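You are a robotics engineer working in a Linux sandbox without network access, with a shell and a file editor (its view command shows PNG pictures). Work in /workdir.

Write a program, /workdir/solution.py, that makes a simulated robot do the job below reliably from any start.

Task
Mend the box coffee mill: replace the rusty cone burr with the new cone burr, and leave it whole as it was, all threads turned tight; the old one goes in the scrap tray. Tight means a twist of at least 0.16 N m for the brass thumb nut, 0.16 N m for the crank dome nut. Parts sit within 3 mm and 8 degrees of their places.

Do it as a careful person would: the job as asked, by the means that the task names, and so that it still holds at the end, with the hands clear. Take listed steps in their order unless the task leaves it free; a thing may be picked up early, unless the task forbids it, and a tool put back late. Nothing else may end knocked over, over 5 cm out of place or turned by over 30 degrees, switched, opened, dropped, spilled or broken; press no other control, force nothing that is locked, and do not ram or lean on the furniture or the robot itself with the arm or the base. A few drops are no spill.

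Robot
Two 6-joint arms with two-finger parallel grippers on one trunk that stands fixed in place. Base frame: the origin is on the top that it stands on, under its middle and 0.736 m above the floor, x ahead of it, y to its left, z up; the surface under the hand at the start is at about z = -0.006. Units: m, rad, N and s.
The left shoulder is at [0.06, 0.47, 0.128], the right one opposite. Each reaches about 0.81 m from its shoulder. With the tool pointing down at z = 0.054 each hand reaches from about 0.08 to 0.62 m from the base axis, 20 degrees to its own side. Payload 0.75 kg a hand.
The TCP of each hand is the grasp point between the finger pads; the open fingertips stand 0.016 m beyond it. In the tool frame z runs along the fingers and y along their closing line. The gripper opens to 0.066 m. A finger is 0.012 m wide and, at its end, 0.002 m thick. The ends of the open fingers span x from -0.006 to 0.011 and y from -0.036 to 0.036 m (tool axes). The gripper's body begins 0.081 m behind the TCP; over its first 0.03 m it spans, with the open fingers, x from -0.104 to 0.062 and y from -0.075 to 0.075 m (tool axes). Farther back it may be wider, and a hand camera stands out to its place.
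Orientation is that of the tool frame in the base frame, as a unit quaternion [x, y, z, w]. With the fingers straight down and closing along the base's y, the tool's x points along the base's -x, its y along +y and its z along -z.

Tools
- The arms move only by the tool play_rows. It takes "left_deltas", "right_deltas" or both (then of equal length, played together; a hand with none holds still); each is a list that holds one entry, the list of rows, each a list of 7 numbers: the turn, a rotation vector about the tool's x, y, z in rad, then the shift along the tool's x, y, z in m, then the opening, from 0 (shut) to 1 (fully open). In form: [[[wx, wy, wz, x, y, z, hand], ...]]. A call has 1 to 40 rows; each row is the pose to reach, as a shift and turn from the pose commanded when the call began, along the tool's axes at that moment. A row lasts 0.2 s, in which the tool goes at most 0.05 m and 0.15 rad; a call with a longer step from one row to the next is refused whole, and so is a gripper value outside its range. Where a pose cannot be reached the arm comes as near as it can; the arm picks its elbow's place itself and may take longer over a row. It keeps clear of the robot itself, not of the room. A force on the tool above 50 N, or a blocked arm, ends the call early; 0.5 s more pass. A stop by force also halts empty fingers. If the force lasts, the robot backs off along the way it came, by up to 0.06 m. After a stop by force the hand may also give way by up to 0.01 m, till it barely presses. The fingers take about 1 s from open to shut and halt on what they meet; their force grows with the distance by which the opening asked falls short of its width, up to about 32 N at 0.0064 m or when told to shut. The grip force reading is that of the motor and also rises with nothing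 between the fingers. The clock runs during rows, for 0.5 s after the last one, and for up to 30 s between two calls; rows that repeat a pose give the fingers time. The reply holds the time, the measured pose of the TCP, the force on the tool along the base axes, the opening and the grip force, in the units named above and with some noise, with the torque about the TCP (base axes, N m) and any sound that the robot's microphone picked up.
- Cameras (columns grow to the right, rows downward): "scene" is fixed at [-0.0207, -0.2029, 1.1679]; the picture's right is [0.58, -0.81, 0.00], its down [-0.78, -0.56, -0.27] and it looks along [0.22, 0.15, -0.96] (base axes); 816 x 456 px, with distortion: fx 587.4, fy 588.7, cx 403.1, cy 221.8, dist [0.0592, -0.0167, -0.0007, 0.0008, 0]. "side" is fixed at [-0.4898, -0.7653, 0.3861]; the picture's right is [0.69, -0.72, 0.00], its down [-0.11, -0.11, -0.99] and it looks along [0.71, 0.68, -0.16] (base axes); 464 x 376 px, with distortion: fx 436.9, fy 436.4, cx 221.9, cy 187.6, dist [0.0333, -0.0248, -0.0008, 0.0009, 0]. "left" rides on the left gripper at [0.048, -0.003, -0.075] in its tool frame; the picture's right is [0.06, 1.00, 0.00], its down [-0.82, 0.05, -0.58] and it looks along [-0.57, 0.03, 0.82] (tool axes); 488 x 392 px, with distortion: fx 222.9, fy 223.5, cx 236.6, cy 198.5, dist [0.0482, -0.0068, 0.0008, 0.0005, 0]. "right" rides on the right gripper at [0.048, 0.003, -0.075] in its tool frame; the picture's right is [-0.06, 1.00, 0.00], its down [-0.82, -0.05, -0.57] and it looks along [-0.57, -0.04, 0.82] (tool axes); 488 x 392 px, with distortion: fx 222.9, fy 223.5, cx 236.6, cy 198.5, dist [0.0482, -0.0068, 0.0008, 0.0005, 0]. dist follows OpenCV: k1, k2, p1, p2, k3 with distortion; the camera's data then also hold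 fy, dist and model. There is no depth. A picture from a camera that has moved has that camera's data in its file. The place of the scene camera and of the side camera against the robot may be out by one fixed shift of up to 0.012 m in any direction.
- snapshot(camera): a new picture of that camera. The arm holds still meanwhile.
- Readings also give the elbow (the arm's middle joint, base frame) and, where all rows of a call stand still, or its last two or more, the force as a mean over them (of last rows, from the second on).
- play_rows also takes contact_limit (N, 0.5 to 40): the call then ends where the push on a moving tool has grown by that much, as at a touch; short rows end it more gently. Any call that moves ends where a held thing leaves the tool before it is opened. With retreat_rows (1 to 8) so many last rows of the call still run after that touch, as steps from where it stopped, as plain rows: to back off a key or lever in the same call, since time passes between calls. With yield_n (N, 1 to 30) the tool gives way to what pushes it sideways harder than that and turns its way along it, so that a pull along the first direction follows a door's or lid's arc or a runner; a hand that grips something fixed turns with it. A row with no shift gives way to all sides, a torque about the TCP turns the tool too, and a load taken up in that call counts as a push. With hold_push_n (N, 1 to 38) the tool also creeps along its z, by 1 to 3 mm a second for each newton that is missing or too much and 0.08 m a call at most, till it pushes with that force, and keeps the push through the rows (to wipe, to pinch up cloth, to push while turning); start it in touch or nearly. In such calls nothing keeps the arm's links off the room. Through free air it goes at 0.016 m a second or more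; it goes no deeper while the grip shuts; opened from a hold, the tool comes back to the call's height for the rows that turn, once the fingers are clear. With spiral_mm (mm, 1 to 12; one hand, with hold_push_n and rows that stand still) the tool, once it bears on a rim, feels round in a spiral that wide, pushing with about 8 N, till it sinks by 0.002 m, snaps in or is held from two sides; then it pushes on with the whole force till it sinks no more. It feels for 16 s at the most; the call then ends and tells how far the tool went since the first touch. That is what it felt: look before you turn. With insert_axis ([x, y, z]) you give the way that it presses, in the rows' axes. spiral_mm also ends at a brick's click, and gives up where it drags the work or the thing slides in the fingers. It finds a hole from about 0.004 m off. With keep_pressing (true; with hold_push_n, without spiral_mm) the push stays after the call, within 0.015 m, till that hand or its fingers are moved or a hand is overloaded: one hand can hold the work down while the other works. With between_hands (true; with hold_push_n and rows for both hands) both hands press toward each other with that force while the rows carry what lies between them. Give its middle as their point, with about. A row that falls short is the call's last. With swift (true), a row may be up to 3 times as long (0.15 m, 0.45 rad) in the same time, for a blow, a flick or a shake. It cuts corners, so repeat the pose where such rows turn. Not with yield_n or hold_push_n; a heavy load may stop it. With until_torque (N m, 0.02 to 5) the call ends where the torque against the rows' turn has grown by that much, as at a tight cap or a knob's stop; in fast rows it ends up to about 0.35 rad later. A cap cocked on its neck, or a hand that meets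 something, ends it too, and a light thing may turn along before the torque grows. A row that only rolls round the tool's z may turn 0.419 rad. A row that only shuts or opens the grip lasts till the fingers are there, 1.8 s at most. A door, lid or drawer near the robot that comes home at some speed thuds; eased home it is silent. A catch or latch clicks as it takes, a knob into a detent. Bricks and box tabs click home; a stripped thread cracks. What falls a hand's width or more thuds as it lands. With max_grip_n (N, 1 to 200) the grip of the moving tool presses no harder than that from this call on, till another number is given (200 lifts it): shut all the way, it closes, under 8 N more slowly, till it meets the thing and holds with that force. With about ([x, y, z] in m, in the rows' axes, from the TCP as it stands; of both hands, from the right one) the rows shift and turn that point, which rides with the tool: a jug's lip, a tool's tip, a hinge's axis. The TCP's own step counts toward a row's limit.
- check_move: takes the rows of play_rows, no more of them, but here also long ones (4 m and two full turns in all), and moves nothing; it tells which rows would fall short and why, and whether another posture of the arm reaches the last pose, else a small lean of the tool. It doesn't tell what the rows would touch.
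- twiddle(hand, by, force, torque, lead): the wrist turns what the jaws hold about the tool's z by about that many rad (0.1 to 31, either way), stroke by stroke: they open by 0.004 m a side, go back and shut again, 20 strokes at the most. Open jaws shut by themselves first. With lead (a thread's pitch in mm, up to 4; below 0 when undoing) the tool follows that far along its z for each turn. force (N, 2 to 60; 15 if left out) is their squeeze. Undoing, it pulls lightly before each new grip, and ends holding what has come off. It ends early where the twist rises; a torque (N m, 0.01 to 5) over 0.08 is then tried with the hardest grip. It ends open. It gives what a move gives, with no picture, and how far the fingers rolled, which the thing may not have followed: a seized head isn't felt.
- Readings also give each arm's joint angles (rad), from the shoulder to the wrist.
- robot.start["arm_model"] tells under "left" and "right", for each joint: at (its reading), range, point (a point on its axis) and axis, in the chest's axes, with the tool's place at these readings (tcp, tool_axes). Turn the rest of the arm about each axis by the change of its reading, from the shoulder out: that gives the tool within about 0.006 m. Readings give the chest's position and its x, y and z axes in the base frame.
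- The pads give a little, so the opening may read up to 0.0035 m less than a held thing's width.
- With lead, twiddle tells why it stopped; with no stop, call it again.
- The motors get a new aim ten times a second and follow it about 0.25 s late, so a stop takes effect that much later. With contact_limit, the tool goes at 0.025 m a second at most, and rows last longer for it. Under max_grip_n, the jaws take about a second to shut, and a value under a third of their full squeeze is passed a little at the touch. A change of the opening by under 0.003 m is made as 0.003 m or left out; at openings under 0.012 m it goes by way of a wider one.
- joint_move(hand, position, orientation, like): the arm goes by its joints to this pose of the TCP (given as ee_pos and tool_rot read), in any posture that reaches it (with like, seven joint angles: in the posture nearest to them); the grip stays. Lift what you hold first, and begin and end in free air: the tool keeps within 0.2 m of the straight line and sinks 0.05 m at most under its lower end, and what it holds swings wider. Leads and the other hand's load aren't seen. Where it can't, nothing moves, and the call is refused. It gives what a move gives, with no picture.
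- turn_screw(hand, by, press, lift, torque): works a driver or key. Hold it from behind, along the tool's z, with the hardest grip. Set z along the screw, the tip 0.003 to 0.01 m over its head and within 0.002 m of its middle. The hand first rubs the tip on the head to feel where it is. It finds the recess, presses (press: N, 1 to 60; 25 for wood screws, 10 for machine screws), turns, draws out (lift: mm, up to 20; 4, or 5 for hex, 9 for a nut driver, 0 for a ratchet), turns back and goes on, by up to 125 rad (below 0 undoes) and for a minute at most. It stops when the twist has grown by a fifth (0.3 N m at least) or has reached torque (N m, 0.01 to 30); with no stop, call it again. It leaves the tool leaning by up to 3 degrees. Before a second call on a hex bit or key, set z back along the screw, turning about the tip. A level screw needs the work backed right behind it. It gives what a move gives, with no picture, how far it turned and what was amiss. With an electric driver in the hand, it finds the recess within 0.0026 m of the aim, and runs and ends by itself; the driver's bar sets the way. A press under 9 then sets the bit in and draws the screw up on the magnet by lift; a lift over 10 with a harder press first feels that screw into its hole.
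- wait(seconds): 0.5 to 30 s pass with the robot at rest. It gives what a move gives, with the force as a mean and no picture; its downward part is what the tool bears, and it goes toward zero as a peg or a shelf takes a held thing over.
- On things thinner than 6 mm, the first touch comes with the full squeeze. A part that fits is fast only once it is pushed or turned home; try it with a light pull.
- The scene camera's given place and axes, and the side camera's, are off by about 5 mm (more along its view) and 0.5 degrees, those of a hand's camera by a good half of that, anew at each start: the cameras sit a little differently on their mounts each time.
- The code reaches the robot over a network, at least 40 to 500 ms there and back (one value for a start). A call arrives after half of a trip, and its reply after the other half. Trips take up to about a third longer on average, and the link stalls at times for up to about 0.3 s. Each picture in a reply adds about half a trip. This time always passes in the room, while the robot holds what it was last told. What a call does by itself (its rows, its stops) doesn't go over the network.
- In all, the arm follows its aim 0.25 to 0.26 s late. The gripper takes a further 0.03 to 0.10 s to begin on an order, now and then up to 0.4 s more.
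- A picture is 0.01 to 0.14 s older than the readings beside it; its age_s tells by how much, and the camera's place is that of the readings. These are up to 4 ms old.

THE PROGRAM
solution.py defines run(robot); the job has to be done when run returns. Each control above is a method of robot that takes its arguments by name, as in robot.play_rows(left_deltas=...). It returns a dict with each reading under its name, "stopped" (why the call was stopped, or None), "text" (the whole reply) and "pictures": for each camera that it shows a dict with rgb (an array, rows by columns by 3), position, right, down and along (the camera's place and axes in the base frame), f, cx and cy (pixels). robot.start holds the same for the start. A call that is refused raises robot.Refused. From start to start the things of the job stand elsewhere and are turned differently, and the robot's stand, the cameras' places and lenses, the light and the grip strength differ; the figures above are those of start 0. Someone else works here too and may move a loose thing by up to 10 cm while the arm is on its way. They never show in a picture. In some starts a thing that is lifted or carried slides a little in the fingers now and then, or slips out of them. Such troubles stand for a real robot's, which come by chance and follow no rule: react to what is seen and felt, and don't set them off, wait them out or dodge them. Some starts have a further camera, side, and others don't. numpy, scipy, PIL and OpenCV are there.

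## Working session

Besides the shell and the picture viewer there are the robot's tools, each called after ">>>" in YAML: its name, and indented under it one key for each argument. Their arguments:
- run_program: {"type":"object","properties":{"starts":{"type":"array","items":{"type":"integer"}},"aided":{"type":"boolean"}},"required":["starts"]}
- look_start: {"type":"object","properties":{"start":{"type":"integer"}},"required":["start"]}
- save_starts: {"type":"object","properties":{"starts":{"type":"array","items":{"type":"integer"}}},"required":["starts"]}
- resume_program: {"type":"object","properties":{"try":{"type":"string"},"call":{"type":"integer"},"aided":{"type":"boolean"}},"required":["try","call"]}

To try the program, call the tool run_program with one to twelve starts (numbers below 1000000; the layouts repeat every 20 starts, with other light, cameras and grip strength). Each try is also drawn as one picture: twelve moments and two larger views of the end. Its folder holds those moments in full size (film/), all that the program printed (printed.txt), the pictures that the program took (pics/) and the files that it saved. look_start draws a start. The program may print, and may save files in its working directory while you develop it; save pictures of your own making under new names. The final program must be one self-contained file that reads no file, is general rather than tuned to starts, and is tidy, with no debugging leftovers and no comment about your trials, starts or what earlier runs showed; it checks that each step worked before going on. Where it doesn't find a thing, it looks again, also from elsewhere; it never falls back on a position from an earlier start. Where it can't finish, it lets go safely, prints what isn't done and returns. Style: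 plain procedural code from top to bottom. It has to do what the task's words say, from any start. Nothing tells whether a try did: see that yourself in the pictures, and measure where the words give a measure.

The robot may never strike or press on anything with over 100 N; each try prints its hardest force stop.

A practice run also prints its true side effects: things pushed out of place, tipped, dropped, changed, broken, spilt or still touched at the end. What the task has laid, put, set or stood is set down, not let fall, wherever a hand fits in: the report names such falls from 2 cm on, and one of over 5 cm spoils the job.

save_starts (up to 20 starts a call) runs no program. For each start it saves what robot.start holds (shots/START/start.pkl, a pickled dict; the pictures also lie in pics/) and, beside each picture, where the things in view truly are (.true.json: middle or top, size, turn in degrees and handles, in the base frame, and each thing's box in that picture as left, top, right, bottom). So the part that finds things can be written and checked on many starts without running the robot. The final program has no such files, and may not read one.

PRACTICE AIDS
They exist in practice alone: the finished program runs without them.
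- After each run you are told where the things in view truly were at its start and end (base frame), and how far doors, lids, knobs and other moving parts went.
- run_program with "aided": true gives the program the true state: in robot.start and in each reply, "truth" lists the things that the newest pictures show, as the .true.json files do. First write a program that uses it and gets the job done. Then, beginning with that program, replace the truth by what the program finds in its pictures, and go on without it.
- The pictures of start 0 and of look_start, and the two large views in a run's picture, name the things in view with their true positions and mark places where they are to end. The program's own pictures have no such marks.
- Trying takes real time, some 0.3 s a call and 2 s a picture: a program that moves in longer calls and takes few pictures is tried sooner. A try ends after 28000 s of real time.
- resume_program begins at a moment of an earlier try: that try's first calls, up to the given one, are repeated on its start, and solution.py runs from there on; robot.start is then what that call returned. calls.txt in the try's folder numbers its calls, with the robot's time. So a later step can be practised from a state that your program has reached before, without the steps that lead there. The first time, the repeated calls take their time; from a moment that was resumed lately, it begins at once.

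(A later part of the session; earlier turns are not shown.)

```bash
cd /workdir && cat src/30_fit.py src/40_state.py
```

```text
# ---------------------------------------------------------------- fitting outlines to a picture

def to_pixels(pic, xy):
    k1, k2, p1, p2, k3 = pic.get("dist", np.zeros(5))
    x, y = xy[..., 0], xy[..., 1]
    r2 = np.minimum(x * x + y * y, 3.0)
    gain = 1 + r2 * (k1 + r2 * (k2 + r2 * k3))
    u = x * gain + 2 * p1 * x * y + p2 * (r2 + 2 * x * x)
    v = y * gain + 2 * p2 * x * y + p1 * (r2 + 2 * y * y)
    return np.stack([pic["f"] * u + pic["cx"], pic.get("fy", pic["f"]) * v + pic["cy"]], -1)


def project(pic, points):
    """Pixels of points given in the camera's frame."""
    return to_pixels(pic, points[..., :2] / np.maximum(points[..., 2:], 1e-3))


def placed(shape, T, scale):
    """Each solid of a shape with its maps to and from the frame that T is given in."""
    maps = [T @ np.diag([scale * MM] * 3 + [1]) @ solid["frame"] for solid in shape]
    return [(solid, out, np.linalg.inv(out)) for solid, out in zip(shape, maps)]


def hit_lathe(profile, eye, rays):
    (r0, z0), (r1, z1) = profile[:-1].T, profile[1:].T
    flat = z1 == z0
    flare = np.where(flat, 0, (r1 - r0) / (z1 - z0))
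    r_eye, dz = r0 + flare * (eye[2] - z0), rays[:, 2:]
    a = (rays[:, :2] ** 2).sum(1)[:, None] - (flare * dz) ** 2
    b = (rays[:, :2] @ eye[:2])[:, None] - r_eye * flare * dz
    root = np.sqrt(b * b - a * (eye[:2] @ eye[:2] - r_eye ** 2))
    t = (z0 - eye[2]) / dz
    r = np.hypot(eye[0] + t * rays[:, :1], eye[1] + t * rays[:, 1:2])
    depth = np.where(flat & ((r - r0) * (r - r1) <= 0) & (t > 0), t, np.inf)
    for t in ((-b - root) / a, (-b + root) / a):
        z = eye[2] + t * dz
        depth = np.minimum(depth, np.where(~flat & ((z - z0) * (z - z1) <= 0) & (t > 0), t, np.inf))
    return depth.min(1)


def hit_block(solid, eye, rays, depth):
    rounding = solid["rounding"]
    if not rounding:
        return depth
    for _ in range(12):
        at = eye + depth[:, None] * rays
        core = np.clip(at, solid["low"] + rounding, solid["high"] - rounding)
        gap = np.linalg.norm(at - core, axis=1) - rounding
        depth = depth + gap / np.linalg.norm(rays, axis=1)
    return np.where(gap < 0.1, depth, np.inf)


def cast(solids, xy):
    """Depth and stuff of what each of the camera's rays meets first."""
    view = np.c_[xy, np.ones(len(xy))]
    depth, stuff = np.full(len(xy), 9.0), np.full(len(xy), ROOM)
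    with np.errstate(all="ignore"):
        for solid, _, back in solids:
            eye, rays = back[:3, 3], view @ back[:3, :3].T
            a, b = (solid["low"] - eye) / rays, (solid["high"] - eye) / rays
            enter, leave = np.minimum(a, b).max(1), np.maximum(a, b).min(1)
            some = np.flatnonzero((enter < leave) & (leave > 0) & (enter < depth))
            if not len(some):
                continue
            if "profile" in solid:
                t = hit_lathe(solid["profile"], eye, rays[some])
            else:
                t = hit_block(solid, eye, rays[some], enter[some])
            nearer = t < depth[some]
            depth[some[nearer]], stuff[some[nearer]] = t[nearer], solid["stuff"]
    return depth, stuff


def along_line(a, b, step):
    """Rows of (point, tangent) along a straight edge."""
    length = np.linalg.norm(b - a)
    count = int(length / step + 0.5)
    share = (np.arange(count) + 0.5) / max(count, 1)
    return np.c_[a + np.outer(share, b - a), np.tile((b - a) / length, (count, 1))]


def lathe_outline(profile, eye, step):
    rows = []
    for r, z in profile[profile[:, 0] > 0]:
        angle = np.linspace(0, 2 * np.pi, int(2 * np.pi * r / step) + 3, endpoint=False)
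        c, s = np.cos(angle), np.sin(angle)
        rows.append(np.c_[r * c, r * s, z + 0 * c, -s, c, 0 * c])
    for (r0, z0), (r1, z1) in zip(profile[:-1], profile[1:]):
        if z1 > z0:
            graze = (r0 + (r1 - r0) / (z1 - z0) * (eye[2] - z0)) / max(np.hypot(*eye[:2]), 1e-6)
            for side in (1, -1) if abs(graze) < 1 else ():
                angle = np.arctan2(eye[1], eye[0]) + side * np.arccos(graze)
                c, s = np.cos(angle), np.sin(angle)
                rows.append(along_line(np.array([r0 * c, r0 * s, z0]), np.array([r1 * c, r1 * s, z1]), step))
    return np.vstack(rows)


def block_outline(solid, eye, step):
    rows, rounding = [np.zeros((0, 6))], solid["rounding"]
    ends = np.array([solid["low"] + rounding, solid["high"] - rounding])
    for i, j, k in ((0, 1, 2), (1, 2, 0), (2, 0, 1)):
        for side_j, side_k in ((0, 0), (0, 1), (1, 0), (1, 1)):
            edge = ends.copy()
            edge[:, j], edge[:, k] = ends[side_j, j], ends[side_k, k]
            if rounding:
                sight = eye - edge[0]
                normal = np.array([-sight[k], sight[j]]) / np.hypot(sight[j], sight[k])
                normal *= np.sign(normal[0] * (side_j - 0.5))
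                if normal[1] * (side_k - 0.5) <= 0:
                    continue
                edge[:, [j, k]] += rounding * normal
            rows.append(along_line(edge[0], edge[1], step))
    return np.vstack(rows)


def visible_edges(pic, solids, others):
    """Points on the edges that should show, their normals in the picture and the stuff on either side."""
    points, tangents = [], []
    for solid, out, back in solids:
        eye = back[:3, 3]
        step = pic["spacing"] * np.linalg.norm(eye - (solid["low"] + solid["high"]) / 2) / pic["f"]
        rows = lathe_outline(solid["profile"], eye, step) if "profile" in solid else block_outline(solid, eye, step)
        points.append(apply(out, rows[:, :3]))
        tangents.append(rows[:, 3:] @ out[:3, :3].T)
    points, tangents = np.vstack(points), np.vstack(tangents)
    uv = np.round(project(pic, points)).astype(int)
    shown = (points[:, 2] > 0.02) & (uv > 2).all(1) & (uv < np.array(pic["hidden"].shape[::-1]) - 3).all(1)
    shown[shown] = pic["hidden"][uv[shown, 1], uv[shown, 0]] == 0
    points, normals = points[shown], normals_in_picture(points[shown], tangents[shown])
    beside = points[:, :2] / points[:, 2:] + np.array([-2.2, -0.4, 0.4, 2.2])[:, None, None] * normals / pic["f"]
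    depth, stuff = (x.reshape(4, -1) for x in cast(solids + others, beside.reshape(-1, 2)))
    behind = depth[1:3] / points[:, 2] - 1
    shown = (behind.max(0) > -0.008) & (np.abs(behind).min(0) < 0.048)
    shown &= (stuff[0] == stuff[1]) & (stuff[2] == stuff[3])
    weight = np.where(stuff[1] != stuff[2], 1.0, np.where(np.abs(behind[0] - behind[1]) > 0.03, 0.5, 0.35))
    return dict(points=points[shown], normals=normals[shown], sides=stuff[1:3, shown], weight=weight[shown])


def normals_in_picture(points, tangents):
    run = tangents[:, :2] - points[:, :2] / points[:, 2:] * tangents[:, 2:]
    return np.c_[run[:, 1], -run[:, 0]] / (np.linalg.norm(run, axis=1)[:, None] + 1e-12)


def tones(rgb):
    total = np.maximum(rgb.sum(-1), 0) + 24
    return np.stack([(rgb[..., 0] - rgb[..., 1]) / total, (rgb[..., 1] - rgb[..., 2]) / total, np.log(total)], -1)


def likeness(tone, stuff):
    """How well tones (0 to 1) suit a stuff."""
    misfit = (((tone - TONES[stuff, 0]) / TONES[stuff, 1]) ** 2).sum(-1)
    return np.exp(-0.5 * np.maximum(misfit - 3, 0))


def probe(pic, edges, reach):
    """Offsets (pixels) and strengths of the steps in colour across each edge, in half-pixel columns."""
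    points, normals, (minus, plus) = edges["points"], edges["normals"], edges["sides"][:, :, None]
    offsets = np.arange(-2 * reach - 4, 2 * reach + 5) * 0.5
    colour = 0
    for aside in (-1.2, 1.2, 0):
        shift = offsets[None, :, None] * normals[:, None] + aside * (normals[:, ::-1] * (-1, 1))[:, None]
        uv = to_pixels(pic, (points[:, :2] / points[:, 2:])[:, None] + shift / pic["f"]).astype(np.float32)
        colour = colour + cv2.remap(pic["soft"], uv, None, cv2.INTER_CUBIC, borderMode=cv2.BORDER_REPLICATE) / 3
    free = cv2.remap(pic["hidden"], uv, None, cv2.INTER_NEAREST, borderValue=1)[:, 4:-4] == 0
    tone = tones(colour)
    suits = free * likeness(tone[:, :-8], minus) * likeness(tone[:, 8:], plus)
    change = TONES[plus, 0] - TONES[minus, 0]
    way = change / (TONES[plus, 1] ** 2 + TONES[minus, 1] ** 2)
    due, got = (way * change).sum(2), (way * (tone[:, 8:] - tone[:, :-8])).sum(2)
    suits *= np.where(due > 1, np.clip(got / (0.4 * due + 1e-9), 0, 1), 1)
    steepness = np.linalg.norm(colour[:, 5:-3] - colour[:, 3:-5], axis=2)
    a, b, c = steepness[:, :-2], steepness[:, 1:-1], steepness[:, 2:]
    peak = (b > a) & (b >= c)
    above_grain = np.maximum(b - 1.5, 0)
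    return (offsets[5:-5] + peak * 0.25 * (a - c) / np.minimum(a - 2 * b + c, -1e-6),
            peak * suits[:, 1:-1] * above_grain / (above_grain + 4))


def search(strength, weight, slopes, spread, prior, so_far, blur):
    """A coarse random search for the small twist that puts most edges on steps in colour."""
    rng = np.random.default_rng(0)
    some = rng.permutation(len(slopes))[:350]
    strength, weight, slopes = strength[some].astype(np.float32), weight[some], slopes[some]
    best = np.zeros((1, 6))
    while True:
        table = cv2.GaussianBlur(strength, (int(blur * 6) * 2 + 1, 1), 2 * blur) * 5 * blur
        table = np.minimum(table, 0.8) * weight[:, None] / weight.sum()
        table[:, [0, -1]] = 0
        tries = np.repeat(best, 1500 // len(best), 0)
        tries = np.vstack([best, tries + rng.multivariate_normal(np.zeros(6), spread, len(tries))])
        columns = np.clip(np.round(2 * tries @ slopes.T).astype(int) + table.shape[1] // 2, 0, table.shape[1] - 1)
        merit = table[np.arange(len(table)), columns].sum(1)
        merit -= 0.003 * ((tries + so_far) @ prior * (tries + so_far)).sum(1)
        best = tries[np.argsort(-merit)[:30]]
        if blur <= 1.2:
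            return best[0]
        spread, blur = 0.5 * np.cov(best.T) + 0.03 * spread, max(0.6 * blur, 1.2)


def fit(pic, edges_at, guess, spread):
    """Fits a body's pose in the camera's frame. Gives the twist from the guess, its
    information matrix and the share of the outline that was found."""
    prior, T, reach = np.linalg.inv(spread), guess, None
    for turn in range(4):
        edges = edges_at(T)
        points, normals, weight = edges["points"], edges["normals"], edges["weight"]
        if weight.sum() < 8:
            return np.zeros(6), np.zeros((6, 6)), 0.0
        pull = np.c_[normals, -(normals * points[:, :2]).sum(1) / points[:, 2]] * pic["f"] / points[:, 2:] @ T[:3, :3]
        slopes = np.c_[np.cross(apply(inv(T), points), pull), pull]
        last = reach == 4
        if reach is None:
            reach = int(np.clip(3 * np.percentile(np.sqrt((slopes @ spread * slopes).sum(1)), 90), 4, 60))
        else:
            reach = max(4, reach // 4)
        offsets, strength = probe(pic, edges, reach)
        so_far, step = twist(inv(guess) @ T), np.zeros(6)
        if reach > 4:
            step = search(strength, weight, slopes, spread * 0.06 ** turn, prior, so_far, reach / 5)
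        for slack in (2, 1.5, 1, 0.8, 0.7, 0.7):
            misses = offsets - (slopes @ step)[:, None]
            chosen = np.arange(len(points)), (strength * np.exp(-0.5 * (misses / (1.5 * slack)) ** 2)).argmax(1)
            found = weight * strength[chosen] * np.exp(-0.5 * (misses[chosen] / slack) ** 2)
            info = slopes.T @ (slopes * found[:, None])
            step = step + np.linalg.solve(info + prior, slopes.T @ (found * misses[chosen]) - prior @ (so_far + step))
        T = T @ untwist(step)
        if last:
            break
    pic.setdefault("marks", []).append((apply(T @ inv(T @ inv(untwist(step))), points), found / weight))  #DEV
    return twist(inv(guess) @ T), info, found.sum() / weight.sum()


# ---------------------------------------------------------------- the arms' geometry

STRAIGHTEST_ELBOW = 0.5


def make_arm(start, hand):
    model, chest = start["arm_model"][hand], np.round(start["chest position"], 3)
    used = [i for i, axis in enumerate(model["axis"]) if np.linalg.norm(axis) > 0.5]
    arm = SimpleNamespace(used=used, opening=1.0, strain=np.zeros(6), holds=None)
    arm.zero, arm.range = np.array(model["at"])[used], np.array(model["range"])[used]
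    arm.points, arm.axes = np.array(model["point"])[used] + chest, np.array(model["axis"])[used]
    arm.axes /= np.linalg.norm(arm.axes, axis=1)[:, None]
    arm.home = from_axes(model["tool_axes"], model["tcp"] + chest)
    arm.q, arm.width = arm.zero.copy(), start[hand + "_gripper_width"]
    arm.wrist = apply(inv(arm.home), arm.points[4])
    stretched = forward(arm, np.array([0, 0, STRAIGHTEST_ELBOW, 0, 0, 0]))[2]
    arm.span = np.linalg.norm(stretched[4] - stretched[1])
    return arm


def forward(arm, q):
    """The tool's pose, its Jacobian (tool axes) and the joints' places."""
    T, axes, points = np.eye(4), [], []
    for axis, point, angle in zip(arm.axes, arm.points, q - arm.zero):
        axes.append(T[:3, :3] @ axis)
        points.append(apply(T, point))
        joint = pose(turn=axis * angle)
        joint[:3, 3] = point - joint[:3, :3] @ point
        T = T @ joint
    T, axes, points = T @ arm.home, np.array(axes), np.array(points)
    return T, np.c_[axes @ T[:3, :3], np.cross(axes, T[:3, 3] - points) @ T[:3, :3]].T, points


def inverse(arm, T, q):
    """Joint angles near q for a tool pose, and whether the arm can take them."""
    for _ in range(20):
        now, slopes, _ = forward(arm, q)
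        miss = twist(inv(now) @ T)
        if np.abs(miss).max() < 1e-5:
            break
        step = np.linalg.solve(slopes.T @ slopes + 1e-6 * np.eye(6), slopes.T @ miss)
        q = q + step * min(1, 0.5 / np.abs(step).max())
    inside = (q > arm.range[:, 0] + (0.1, 0.05, 0.25, 0.1, 0.05, 0.1)) & (q < arm.range[:, 1] - (0.1, 0.05, 0.1, 0.1, 0.02, 0.1))
    return q, np.abs(miss).max() < 1e-4 and inside.all()


def camera_pose(pic):
    return from_axes([pic["right"], pic["down"], pic["along"]], pic["position"])


# ---------------------------------------------------------------- what is known, and how well

def make_world(robot):
    """Every frame has a parent, a pose in that parent and six rows of the covariance."""
    w = SimpleNamespace(robot=robot, parent={}, local={}, seated=set(SEATS) - {"new burr"},
                        shapes=dict(SHAPES), scale=1.0, tried=[], views=[])
    w.arms = {hand: make_arm(robot.start, hand) for hand in HANDS}
    w.errors = {hand + kind: np.zeros(6) for hand in HANDS for kind in (" joints", " slack")}
    names = ["scale", "table", "scene camera", "left camera", "right camera", *SHAPES, *w.errors]
    w.rows = {name: slice(6 * i, 6 * i + 6) for i, name in enumerate(names)}
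    w.cov = np.zeros((6 * len(names),) * 2)
    loosen(w, "scale", [0.04, 0, 0, 0, 0, 0])
    attach(w, "table", None, pose((0, 0, -0.004)), doubt(0, 0, 0, 5))
    for part in w.seated:
        w.parent[part], w.local[part] = "mill", SEATS[part]
    attach(w, "scene camera", None, camera_pose(robot.start["pictures"]["scene"]), doubt(0.5, 0.5, 7, 10))
    for hand, arm in w.arms.items():
        loosen(w, hand + " joints", np.array([1.5, 0.7, 0.7, 3, 2, 3]) * DEG)
        seen_from = camera_pose(robot.start["pictures"][hand])
        arm.mount = inv(arm.home) @ seen_from
        attach(w, hand + " camera", hand, seen_from, doubt(0.3, 0.3, 3, 3))
    return w


def imagined(w):
    """A copy to try a guess on."""
    return SimpleNamespace(**dict(vars(w), parent=dict(w.parent), local=dict(w.local), seated=set(w.seated),
                                  errors=dict(w.errors), cov=w.cov.copy()))


def doubt(tilt, yaw, across, height):
    """Standard deviations of a pose, from degrees and millimetres."""
    return np.array([tilt * DEG, tilt * DEG, yaw * DEG, across * MM, across * MM, height * MM])


def loosen(w, name, sigmas):
    """Adds doubt along a frame's own axes or, for a thing on the table, along the table's."""
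    axes = np.kron(np.eye(2), w.local[name][:3, :3]) if w.parent.get(name) == "table" else np.eye(6)
    axes[:, 2] *= name not in ROUND
    w.cov[w.rows[name], w.rows[name]] += axes.T @ np.diag(np.square(sigmas)) @ axes


def forget(w, name):
    w.cov[w.rows[name], :] = w.cov[:, w.rows[name]] = 0


def attach(w, name, parent, T, sigmas):
    """From now on the frame rides with the parent; T is its pose in the base frame."""
    local = inv(where(w, parent)) @ T
    if parent == "mill":
        local[:3, 3] /= w.scale
    w.parent[name], w.local[name] = parent, local
    w.seated.discard(name)
    forget(w, name)
    loosen(w, name, sigmas)


def true_joints(w, hand):
    return w.arms[hand].q + w.errors[hand + " joints"] + w.errors[hand + " slack"]


def sized(w, T):
    return pose(T[:3, 3] * (w.scale - 1)) @ T


def where(w, name):
    """The best guess of a frame's true pose in the base frame."""
    if name is None:
        return np.eye(4)
    if name in HANDS:
        return forward(w.arms[name], true_joints(w, name))[0]
    parent = w.parent[name]
    return where(w, parent) @ (sized(w, w.local[name]) if parent == "mill" else w.local[name])


def seat_of(w, part):
    return where(w, "mill") @ sized(w, SEATS[part])


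def located(w):
    """The things whose places are known."""
    return [name for name in SHAPES if w.parent.get(name) in (*HANDS, *w.parent)]


def sensitivity(w, name, camera):
    """How the pose of a frame, seen from a camera, changes with each row of the state."""
    slopes, back = np.zeros((6, len(w.cov))), inv(where(w, name))
    for frame, sign in ((name, 1), (camera, -1)):
        while frame is not None:
            carry = sign * adjoint(back @ where(w, frame))
            if frame in HANDS:
                carry = carry @ forward(w.arms[frame], true_joints(w, frame))[1]
                slopes[:, w.rows[frame + " joints"]] += carry
                slopes[:, w.rows[frame + " slack"]] += carry
                break
            slopes[:, w.rows[frame]] += carry
            frame = w.parent[frame]
    if name not in HANDS:
        origin = where(w, "mill" if w.parent[name] == "mill" else name)[:3, 3]
        slopes[3:, w.rows["scale"].start] = back[:3, :3] @ (where(w, camera)[:3, 3] - origin)
    return slopes


def learn(w, slopes, spread, step, info):
    """The Kalman update for one fitted pose."""
    gain = w.cov @ slopes.T
    change = gain @ np.linalg.solve(spread, step)
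    w.cov -= gain @ info @ np.linalg.inv(np.eye(6) + spread @ info) @ gain.T
    w.cov = (w.cov + w.cov.T) / 2
    w.scale *= 1 + change[w.rows["scale"].start]
    for name in w.local:
        w.local[name] = w.local[name] @ untwist(change[w.rows[name]])
    for name in w.errors:
        w.errors[name] = w.errors[name] + change[w.rows[name]]


# ---------------------------------------------------------------- looking

def finger_outlines(w, hand):
    return [(FINGER + (0, w.arms[hand].width / 2, 0)) * (1, side, 1) for side in (-1, 1)]


def hand_balls(tool, opening):
    """Balls (centre, radius) that stand for the gripper."""
    centres = HAND_BALLS[:, :3] + np.outer(HAND_BALLS[:, 4], (0, opening / 2, 0))
    return np.c_[apply(tool, centres), HAND_BALLS[:, 3]]


def prepare(w, camera, pic):
    pic = dict(pic, camera=camera + " camera", hidden=np.zeros(pic["rgb"].shape[:2], np.uint8))
    pic["soft"] = cv2.GaussianBlur(pic["rgb"].astype(np.float32), (0, 0), 0.7)
    pic["spacing"] = 3.0 if camera in HANDS else 1.5
    if camera in HANDS:
        arm = w.arms[camera]
        arm.q = inverse(arm, camera_pose(pic) @ inv(arm.mount), arm.q)[0]
        for outline in finger_outlines(w, camera):
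            uv = project(pic, apply(inv(w.local[pic["camera"]]), outline))
            uv = np.vstack([uv, (uv[-1, 0], 2000), (uv[0, 0], 2000)])
            cv2.fillPoly(pic["hidden"], [np.round(uv).astype(np.int32)], 1)
        pic["hidden"] = cv2.dilate(pic["hidden"], np.ones((7, 7), np.uint8))
    else:
        for hand, arm in w.arms.items():
            tool, _, joints = forward(arm, true_joints(w, hand))
            balls = np.vstack([np.c_[np.linspace(a, b, 9), [0.06] * 9] for a, b in zip(joints, joints[1:])]
                              + [hand_balls(tool, arm.width) + (0, 0, 0, 0.012)])
            centres = apply(inv(where(w, pic["camera"])), balls[:, :3])
            for (u, v), radius in zip(project(pic, centres), pic["f"] * balls[:, 3] / centres[:, 2]):
                cv2.circle(pic["hidden"], (int(u), int(v)), int(radius), 1, -1)
    return pic


def snapshot(w, camera):
    return prepare(w, camera, w.robot.snapshot(camera=camera)["pictures"][camera])


def match(w, pic, name):
    """Fits one body (the mill with all that is seated on it) without believing it yet."""
    to_camera = inv(where(w, pic["camera"]))
    group = [name] + (sorted(w.seated) if name == "mill" else [])
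    members = [(w.shapes[part], inv(where(w, name)) @ where(w, part)) for part in group]
    others = [solid for part in located(w) if part not in group
              for solid in placed(w.shapes[part], to_camera @ where(w, part), w.scale)]

    def edges_at(T):
        return visible_edges(pic, [s for shape, at in members for s in placed(shape, T @ at, w.scale)], others)

    slopes = sensitivity(w, name, pic["camera"])
    spread = slopes @ w.cov @ slopes.T + np.diag(doubt(0.15, 0.1, 0.15, 0.25) ** 2)
    step, info, share = fit(pic, edges_at, to_camera @ where(w, name), spread)
    return SimpleNamespace(update=(slopes, spread, step, info), share=share)


def track(w, pic, name, creep, jump, least=0.22):
    """Measures a body that has most likely stayed within creep, but may have jumped."""
    fits = []
    for sigmas in (creep, jump):
        guess = imagined(w)
        loosen(guess, name, sigmas)
        fits.append(match(guess, pic, name))
    jumped = fits[1].share > max(fits[0].share + 0.08, 0.28)
    found = fits[int(jumped)]
    if found.share >= least:
        loosen(w, name, jump if jumped else creep)
        learn(w, *found.update)
    _tracked(w, pic, name, fits, jumped, found.share >= least)  #DEV
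    return found.share >= least


def calibrate_camera(w, hand):
    """Finds how the hand's camera sits from the outlines of its fingers."""
    pic = snapshot(w, hand)
    pic["hidden"][:] = 0
    rows = []
    for side, outline in zip((1, -1), finger_outlines(w, hand)):
        for i in (2, 4, 5):
            rows.append(along_line(outline[i], outline[i + 1], 1.2 * MM)[1:-1] * (1, 1, 1, side, side, side))
    rows = np.vstack(rows)

    def edges_at(T):
        points = apply(T, rows[:, :3])
        return dict(points=points, normals=normals_in_picture(points, rows[:, 3:] @ T[:3, :3].T),
                    sides=np.repeat([[IRON], [ROOM]], len(rows), 1), weight=np.ones(len(rows)))

    slopes = sensitivity(w, hand, pic["camera"])
    spread = slopes @ w.cov @ slopes.T + np.diag(doubt(0.1, 0.1, 0.15, 0.15) ** 2)
    step, info, share = fit(pic, edges_at, inv(w.local[pic["camera"]]), spread)
    if share > 0.4:
        learn(w, slopes, spread, step, info)
    return share > 0.4
```

```bash
cd /workdir && cat src/50_move.py src/60_find.py
```

```text
# ---------------------------------------------------------------- moving

JOINT_SLACK = np.array([0.06, 0.06, 0.08, 0.15, 0.2, 0.15]) * DEG
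BEARING = 1.6  # the shoulder's lead, in dead bands, with which the hand sinks 3 mm or bears down with 2 N
ASLANT = 27 * DEG  # fingers that lean more than this lean a lot
REST = {"left": pointing_down((0.24, 0.44, 0.32), 0), "right": pointing_down((0.24, -0.44, 0.32), 0)}


def take_readings(w, reply):
    for hand, arm in w.arms.items():
        T = pose(reply[hand + "_ee_pos"], Rotation.from_quat(reply[hand + "_tool_rot"]).as_rotvec())
        q = inverse(arm, T, np.array(reply[hand + "_joint angles"])[arm.used])[0]
        kept = np.exp(-np.abs(q - arm.q).max() / 0.3)
        rows = w.rows[hand + " slack"]
        w.errors[hand + " slack"] *= kept
        w.cov[rows, :] *= kept
        w.cov[:, rows] *= kept
        loosen(w, hand + " slack", JOINT_SLACK * np.sqrt(1 - kept ** 2))
        arm.q, arm.width = q, reply[hand + "_gripper_width"]


def dead_band(arm, q):
    """How far each joint's command has to lead before it overcomes the friction."""
    reach = np.hypot(*(forward(arm, q)[0][:2, 3] - arm.points[0, :2]))
    return np.array([2.5, 26 * reach, 6.5, 3, 3.5, 2.5]) * 1e-3


def commanded(arm, q, strain):
    """The pose to command for the joints to rest at q; strain is each joint's lead, in dead bands."""
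    return forward(arm, q + dead_band(arm, q) * (strain - (0, 1, 1.4, 0, 0, 0)))[0]


def felt_strain(arm, force):
    """The shoulder's and the elbow's strain, from the force that their motors' torque shows at the wrist."""
    T, slopes, _ = forward(arm, arm.q)
    force = T[:3, :3].T @ force
    torque = -slopes.T @ np.r_[np.cross(arm.wrist, force), force]
    return (0.007 * torque / dead_band(arm, arm.q))[1:3] + (0.35, 0.1)


def send(w, hand, rows, **options):
    """Plays rows; tells whether a stop that was asked for ended them."""
    arm = w.arms[hand]
    aim = forward(arm, arm.q)[0] @ untwist(rows[-1][:6])
    reply = w.robot.play_rows(**{hand + "_deltas": [np.array(rows).tolist()]}, **options)
    take_readings(w, reply)
    arm.twist = -where(w, hand)[:3, 2] @ reply[hand + "_ft_torque"]
    felt = felt_strain(arm, reply[hand + "_ft_force"])
    margin = np.array([1, 2]) * (0 if reply["stopped"] or "hold_push_n" in options else 0.6 if arm.holds else 0.25)
    arm.strain[1:3] = np.clip(arm.strain[1:3], felt - margin, felt + margin)
    miss = twist(inv(aim) @ forward(arm, arm.q)[0])
    if "out of reach" in reply["text"] and np.linalg.norm(miss * (0.1, 0.1, 0.1, 1, 1, 1)) > 0.02:
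        raise Trouble(f"the {hand} arm cannot get there")
    if arm.holds and arm.width < 0.4 * GRIPS[arm.holds].width:
        part, arm.holds = arm.holds, None
        attach(w, part, "table", where(w, part), np.zeros(6))
        raise Trouble(f"the {part} has slipped out of the fingers")
    if reply["stopped"] and not {"until_torque", "spiral_mm"} & set(options):
        raise Trouble(reply["stopped"])
    return bool(reply["stopped"])


def play(w, hand, joints, bearing=False):
    """Takes the arm through true joint angles, allowing for its errors and friction."""
    arm, before, strain = w.arms[hand], true_joints(w, hand), np.zeros(6)
    error, aims = before - arm.q, [commanded(arm, arm.q, arm.strain)]
    for q in joints:
        strain, before = np.clip(strain + (q - before) / 0.004, -1, 1), q
        if bearing:
            strain[1] = BEARING
        aims += between(aims[-1], commanded(arm, q - error, strain), 0.048, 0.14)
    for first in range(0, len(aims) - 1, 40):
        arm.strain = strain.copy()
        send(w, hand, [[*twist(inv(aims[first]) @ T), arm.opening] for T in aims[first + 1:first + 41]])
    if bearing:
        sunk = (arm.q + error - before) / dead_band(arm, arm.q)
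        arm.strain[1] = max(arm.strain[1] - sunk[1], 1)


def between(a, b, step=0.028, turn=0.1):
    """Poses along the straight way from a to b, without a."""
    spin, shift = twist(inv(a) @ b)[:3], b[:3, 3] - a[:3, 3]
    count = int(max(np.linalg.norm(shift) / step, np.linalg.norm(spin) / turn)) + 1
    return [pose(shift * i / count) @ a @ pose(turn=spin * i / count) for i in range(1, count + 1)]


def posture(arm, T, q=None):
    """Joint angles for a pose, and how far the fingers had to lean outward to get there."""
    out = T[:2, 3] - arm.points[0, :2]
    bearing = np.arctan2(out[1], out[0])
    if q is None:
        sense = arm.axes[0, 2]
        q = np.array([sense * bearing, 0.2, 1.3, 0, 1.6, sense * wrap(bearing - heading_of(T))])
    tips = pose(apply(T, (0, 0, TIP)))
    for lean in np.array([0, 1, 2, 3, 4, 6, 8, 11, 14, 18, 22, 28, 35, 45]) * DEG:
        leant = tips @ pose(turn=lean * np.array([np.sin(bearing), -np.cos(bearing), 0])) @ inv(tips) @ T
        if np.linalg.norm(apply(leant, arm.wrist) - arm.points[1]) < arm.span:
            break
    q, possible = inverse(arm, leant, q)
    return q, lean if possible else np.inf


def joints_along(arm, q, poses):
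    joints = [q]
    for T in poses:
        joints.append(posture(arm, T, joints[-1])[0])
    return joints[1:]


def move(w, hand, T, step=0.028):
    play(w, hand, joints_along(w.arms[hand], true_joints(w, hand), between(where(w, hand), T, step)))


def drawn_back(T, distance):
    """A tool pose drawn back upward or, if the fingers lean a lot, along them."""
    return raised(T, distance) if lean_of(T) < ASLANT else T @ pose((0, 0, -distance))


def way_up(arm, q, T, height):
    """Joint angles from a pose straight up to a height; fingers that lean a lot are straightened on the way."""
    top = raised(tipped(T, max(tilt_of(T), np.pi - ASLANT)), max(height - T[2, 3], 0))
    return [q] + joints_along(arm, q, between(T, top))


def travel(w, hand, T):
    """Rises above the mill, swings over with the arm drawn in, and comes down to T."""
    other = HANDS[hand == "left"]
    if T is not REST[hand] and np.linalg.norm(where(w, other)[:2, 3] - REST[other][:2, 3]) > 0.08:
        travel(w, other, REST[other])
    arm, now = w.arms[hand], where(w, hand)
    hang = max(-end[2, :3] @ w.local[arm.holds][:3, 3] for end in (now, T)) if arm.holds else TIP
    height = (0.205 if w.parent.get("crank", "mill") == "mill" else 0.19) * w.scale + 0.015 + hang
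    up, down = way_up(arm, true_joints(w, hand), now, height), way_up(arm, posture(arm, T)[0], T, height)
    change = down[-1] - up[-1]
    distance = np.linalg.norm(T[:2, 3] - now[:2, 3])
    share = np.linspace(0, 1, int(max(distance / 0.02, abs(change[5]) / 0.08)) + 2)[1:-1, None]
    across = up[-1] + change * (1 - np.cos(np.pi * share)) / 2
    drawn_in = (posture(arm, REST[hand])[0] - across) * (0, 1, 1, 1, 1, 0)
    play(w, hand, up[1:] + list(across + min(distance, 0.4) * np.sin(np.pi * share) * drawn_in) + down[::-1])


def nudge(w, hand, T, point, level=1.5 * MM, bearing=False):
    """Brings a point (tool axes) to where it would be with the tool at T, if possible by the wrist alone."""
    q = true_joints(w, hand)
    now, slopes, _ = forward(w.arms[hand], q)
    carry = adjoint(pose(-apply(now, point)) @ now)
    slopes, miss = carry @ slopes, np.r_[(carry @ twist(inv(now) @ T))[:3], apply(T, point) - apply(now, point)]
    joints, aims = ([3, 4, 5], [2, 3, 4]) if abs(miss[5]) < level else ([1, 3, 4, 5], [2, 3, 4, 5])
    step = np.zeros(6)
    step[joints] = np.linalg.solve(slopes[np.ix_(aims, joints)], miss[aims])
    if bearing:
        play(w, hand, q + np.linspace(np.zeros(6), step, int(abs(step[5]) / 0.035) + 2), bearing=True)
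    elif np.hypot(*(miss - slopes @ step)[:2]) > 1.2 * DEG or np.abs(step[:5]).max() > 0.05:
        play(w, hand, [posture(w.arms[hand], T, q)[0]])
    else:
        play(w, hand, [q + step])


def ease(w, hand):
    """Takes the strain off the joints."""
    if abs(w.arms[hand].strain[1]) > 0.7:
        play(w, hand, [true_joints(w, hand)])


def press(w, hand):
    """Leads the shoulder and the elbow so that the hand presses straight down with a few newtons, and stays so."""
    arm = w.arms[hand]
    aim = commanded(arm, arm.q, arm.strain)
    arm.strain = np.r_[0, felt_strain(arm, (0, 0, 4.5)), 0, 0, 0]
    send(w, hand, [[*twist(inv(aim) @ commanded(arm, arm.q, arm.strain)), arm.opening]])


def in_place(w, hand, steps, **options):
    """Rolls the wrist and works the fingers, by (angle, opening) pairs, while the rest of the arm
    stands still. A positive angle is clockwise seen from above."""
    if w.arms[hand].opening > 0:
        ease(w, hand)
    w.arms[hand].opening = steps[-1][1] / FULL_OPENING
    return send(w, hand, [[0, 0, angle, 0, 0, 0, width / FULL_OPENING] for angle, width in steps], **options)


def grip(w, hand, width):
    in_place(w, hand, [(0, width)] * 2)
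    return w.arms[hand].width


# ---------------------------------------------------------------- finding things on the table

CELL = 2 * MM
GRID = np.stack(np.meshgrid(np.arange(-0.16, 0.68, CELL), np.arange(-0.7, 0.8, CELL), indexing="ij"), -1)

# The round patch that gives a thing away from above: stuff, radius, place (mm), and the turns to try (degrees).
PATCHES = {
    "mill": (WOOD, 80, (0, 0, 70), range(0, 360, 15)),
    "tray": (BLUE, 48, (0, 0, 15), range(0, 180, 20)),
    "rusty burr": (RUST, 15, (0, 0, 18), [0]),
    "new burr": (MIRROR, 15, (0, 0, 14), [0]),
    "ring burr": (MIRROR, 26, (0, 0, 11), [0]),
    "hopper": (RED, 39, (0, 0, 47), range(0, 180, 15)),
    "near thumb nut": (BRASS, 13, (0, 0, 12), [0]),
    "far thumb nut": (BRASS, 13, (0, 0, 12), [0]),
    "crank": (BEECH, 13, (90, 0, 28), range(0, 360, 15)),
    "dome nut": (MIRROR, 13, (0, 0, 9), [0]),
}


def cell_of(points):
    index = np.round((np.asarray(points)[..., :2] - GRID[0, 0]) / CELL).astype(int)
    return tuple(np.moveaxis(np.clip(index, 0, np.array(GRID.shape[:2]) - 1), -1, 0))


def blurred(cells, radius):
    return cv2.GaussianBlur(cells.astype(np.float32), (0, 0), radius / CELL)


def distance_to(cells):
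    return cv2.distanceTransform((~cells).astype(np.uint8), cv2.DIST_L2, 5) * CELL


def from_above(w, pic, height):
    """The tones of a picture laid out on a level above the table, and the cells that it shows."""
    level = np.full(GRID.shape[:2], where(w, "table")[2, 3] + height)
    points = apply(inv(where(w, pic["camera"])), np.dstack([GRID, level]))
    uv = project(pic, points).astype(np.float32)
    hidden = cv2.remap(pic["hidden"], uv, None, cv2.INTER_NEAREST, borderValue=1)
    colour = cv2.remap(pic["soft"], uv, None, cv2.INTER_LINEAR, borderMode=cv2.BORDER_REPLICATE)
    return tones(colour), (hidden == 0) & (points[..., 2] > 0.03)


def bare_table(w, pic):
    """The cells where a picture shows nothing but the table (smooth regions of its tone), and that tone."""
    tone, shown = from_above(w, pic, 0)
    steepness = np.linalg.norm(np.gradient(blurred(tone * (3, 3, 1), 2.5 * MM), axis=(0, 1)), axis=(0, 3))
    eye = where(w, pic["camera"])[:2, 3] if w.parent[pic["camera"]] else (0.15, 0)
    near = shown & (np.linalg.norm(GRID - eye, axis=2) < 0.3)
    smooth = shown & (steepness < 0.01 + 2 * np.percentile(steepness[near], 30))
    usual = np.median(tone[near & smooth & (likeness(tone, ROOM) > 0.5)], axis=0)
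    count, labels, stats, _ = cv2.connectedComponentsWithStats((distance_to(~smooth) > 5 * MM).astype(np.uint8))
    regions = [i for i in range(1, count) if stats[i, cv2.CC_STAT_AREA] > 2000
               and (np.abs(np.median(tone[labels == i], axis=0) - usual) < (0.025, 0.025, 0.45)).all()]
    return distance_to(np.isin(labels, regions)) < 7 * MM, usual


def bulky(bare):
    """The cells under large things, which are taken to be tall too."""
    return distance_to(distance_to(bare) > 0.062) < 0.064


def likely_places(w, pic, name, region, level=0.0):
    """Where a picture shows lone patches of a thing's stuff and size, with their merits, the best first."""
    stuff, radius, place, _ = PATCHES[name]
    tone, shown = from_above(w, pic, level + place[2] * MM * (stuff != MIRROR))
    bare, usual = bare_table(w, pic)

    def around(cells, distance):
        shifts = np.round(distance * MM / CELL * np.exp(1j * np.arange(0, 360, 15) * DEG))
        return np.mean([np.roll(cells, (int(s.real), int(s.imag)), (0, 1)) for s in shifts], axis=0)

    if stuff == MIRROR:
        grey = (np.abs(tone - usual * (0.6, 0.6, 1)) < (0.06, 0.08, 0.6)).all(2)
        merit = blurred(grey & shown & ~bare, 0.7 * radius * MM) ** 2
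        merit *= np.maximum(around(bare, radius + 16), 0.8 * around(bare, radius + 28))
    else:
        suits = np.maximum(likeness(tone, stuff), likeness(tone, RED) * (name == "mill"))
        merit = blurred(suits * shown * ~bare, 0.6 * radius * MM)
        merit *= (1 - 0.8 * around(merit, 1.9 * radius)) * (blurred(bare, 0.08) > 0.1)
    merit *= region
    places, least = [], max(0.15, 0.5 * merit.max())
    while len(places) < 4 and merit.max() > least:
        best = np.unravel_index(merit.argmax(), merit.shape)
        places.append((merit[best], GRID[best]))
        merit[np.linalg.norm(GRID - GRID[best], axis=2) < 2 * radius * MM] = 0
    return places


def ways_to_rest(name):
    return [(tilt * DEG, height * MM) for tilt, height in [(0, 0), *TUMBLED.get(name, [])]]


def nearest_rest(name, T):
    return min(ways_to_rest(name), key=lambda rest: abs(rest[0] - tilt_of(T)))


def level_under(w, name, T):
    """How far above the table a thing rests: a part may have fallen on the mill's top."""
    over_mill = name in SEATS and np.abs((inv(where(w, "mill")) @ T)[:2, 3]).max() < 0.075 * w.scale
    return 0.092 * w.scale * over_mill


def stand(w, name, T, sigmas):
    """Notes that a thing rests under the pose T, and as like it as may be."""
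    tilt, height = nearest_rest(name, T)
    height = where(w, "table")[2, 3] + level_under(w, name, T) + height * w.scale
    attach(w, name, "table", raised(tipped(T, tilt), height - T[2, 3]), sigmas)


def sighting(w, pic, name, spot, tilt):
    """The share of its outline that a thing shows, and its pose, if it rests near a spot with this tilt."""
    _, _, place, turns = PATCHES[name]
    fits = []
    for turn in range(0, 360, 15) if abs(np.sin(tilt)) > 0.1 else turns:
        guess = imagined(w)
        T = upright((*spot, 0), turn * DEG) @ pose(turn=(tilt, 0, 0)) @ pose(-np.array(place) * MM)
        stand(guess, name, T, doubt(0, 6, 3 if name in ROUND else 6, 0))
        seen = match(guess, pic, name)
        learn(guess, *seen.update)
        fits.append((seen.share, where(guess, name)))
    return max(fits, key=lambda pair: pair[0])


def sightings(w, pic, name, places):
    """Poses in which a picture may show a thing, with their merits, the best first."""
    found = []
    for merit, spot in places:
        for tilt, _ in ways_to_rest(name):
            share, T = sighting(w, pic, name, spot, tilt)
            found.append((merit * share * (0.9 if tilt else 1), T))
    return sorted(found, key=lambda pair: -pair[0])
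```

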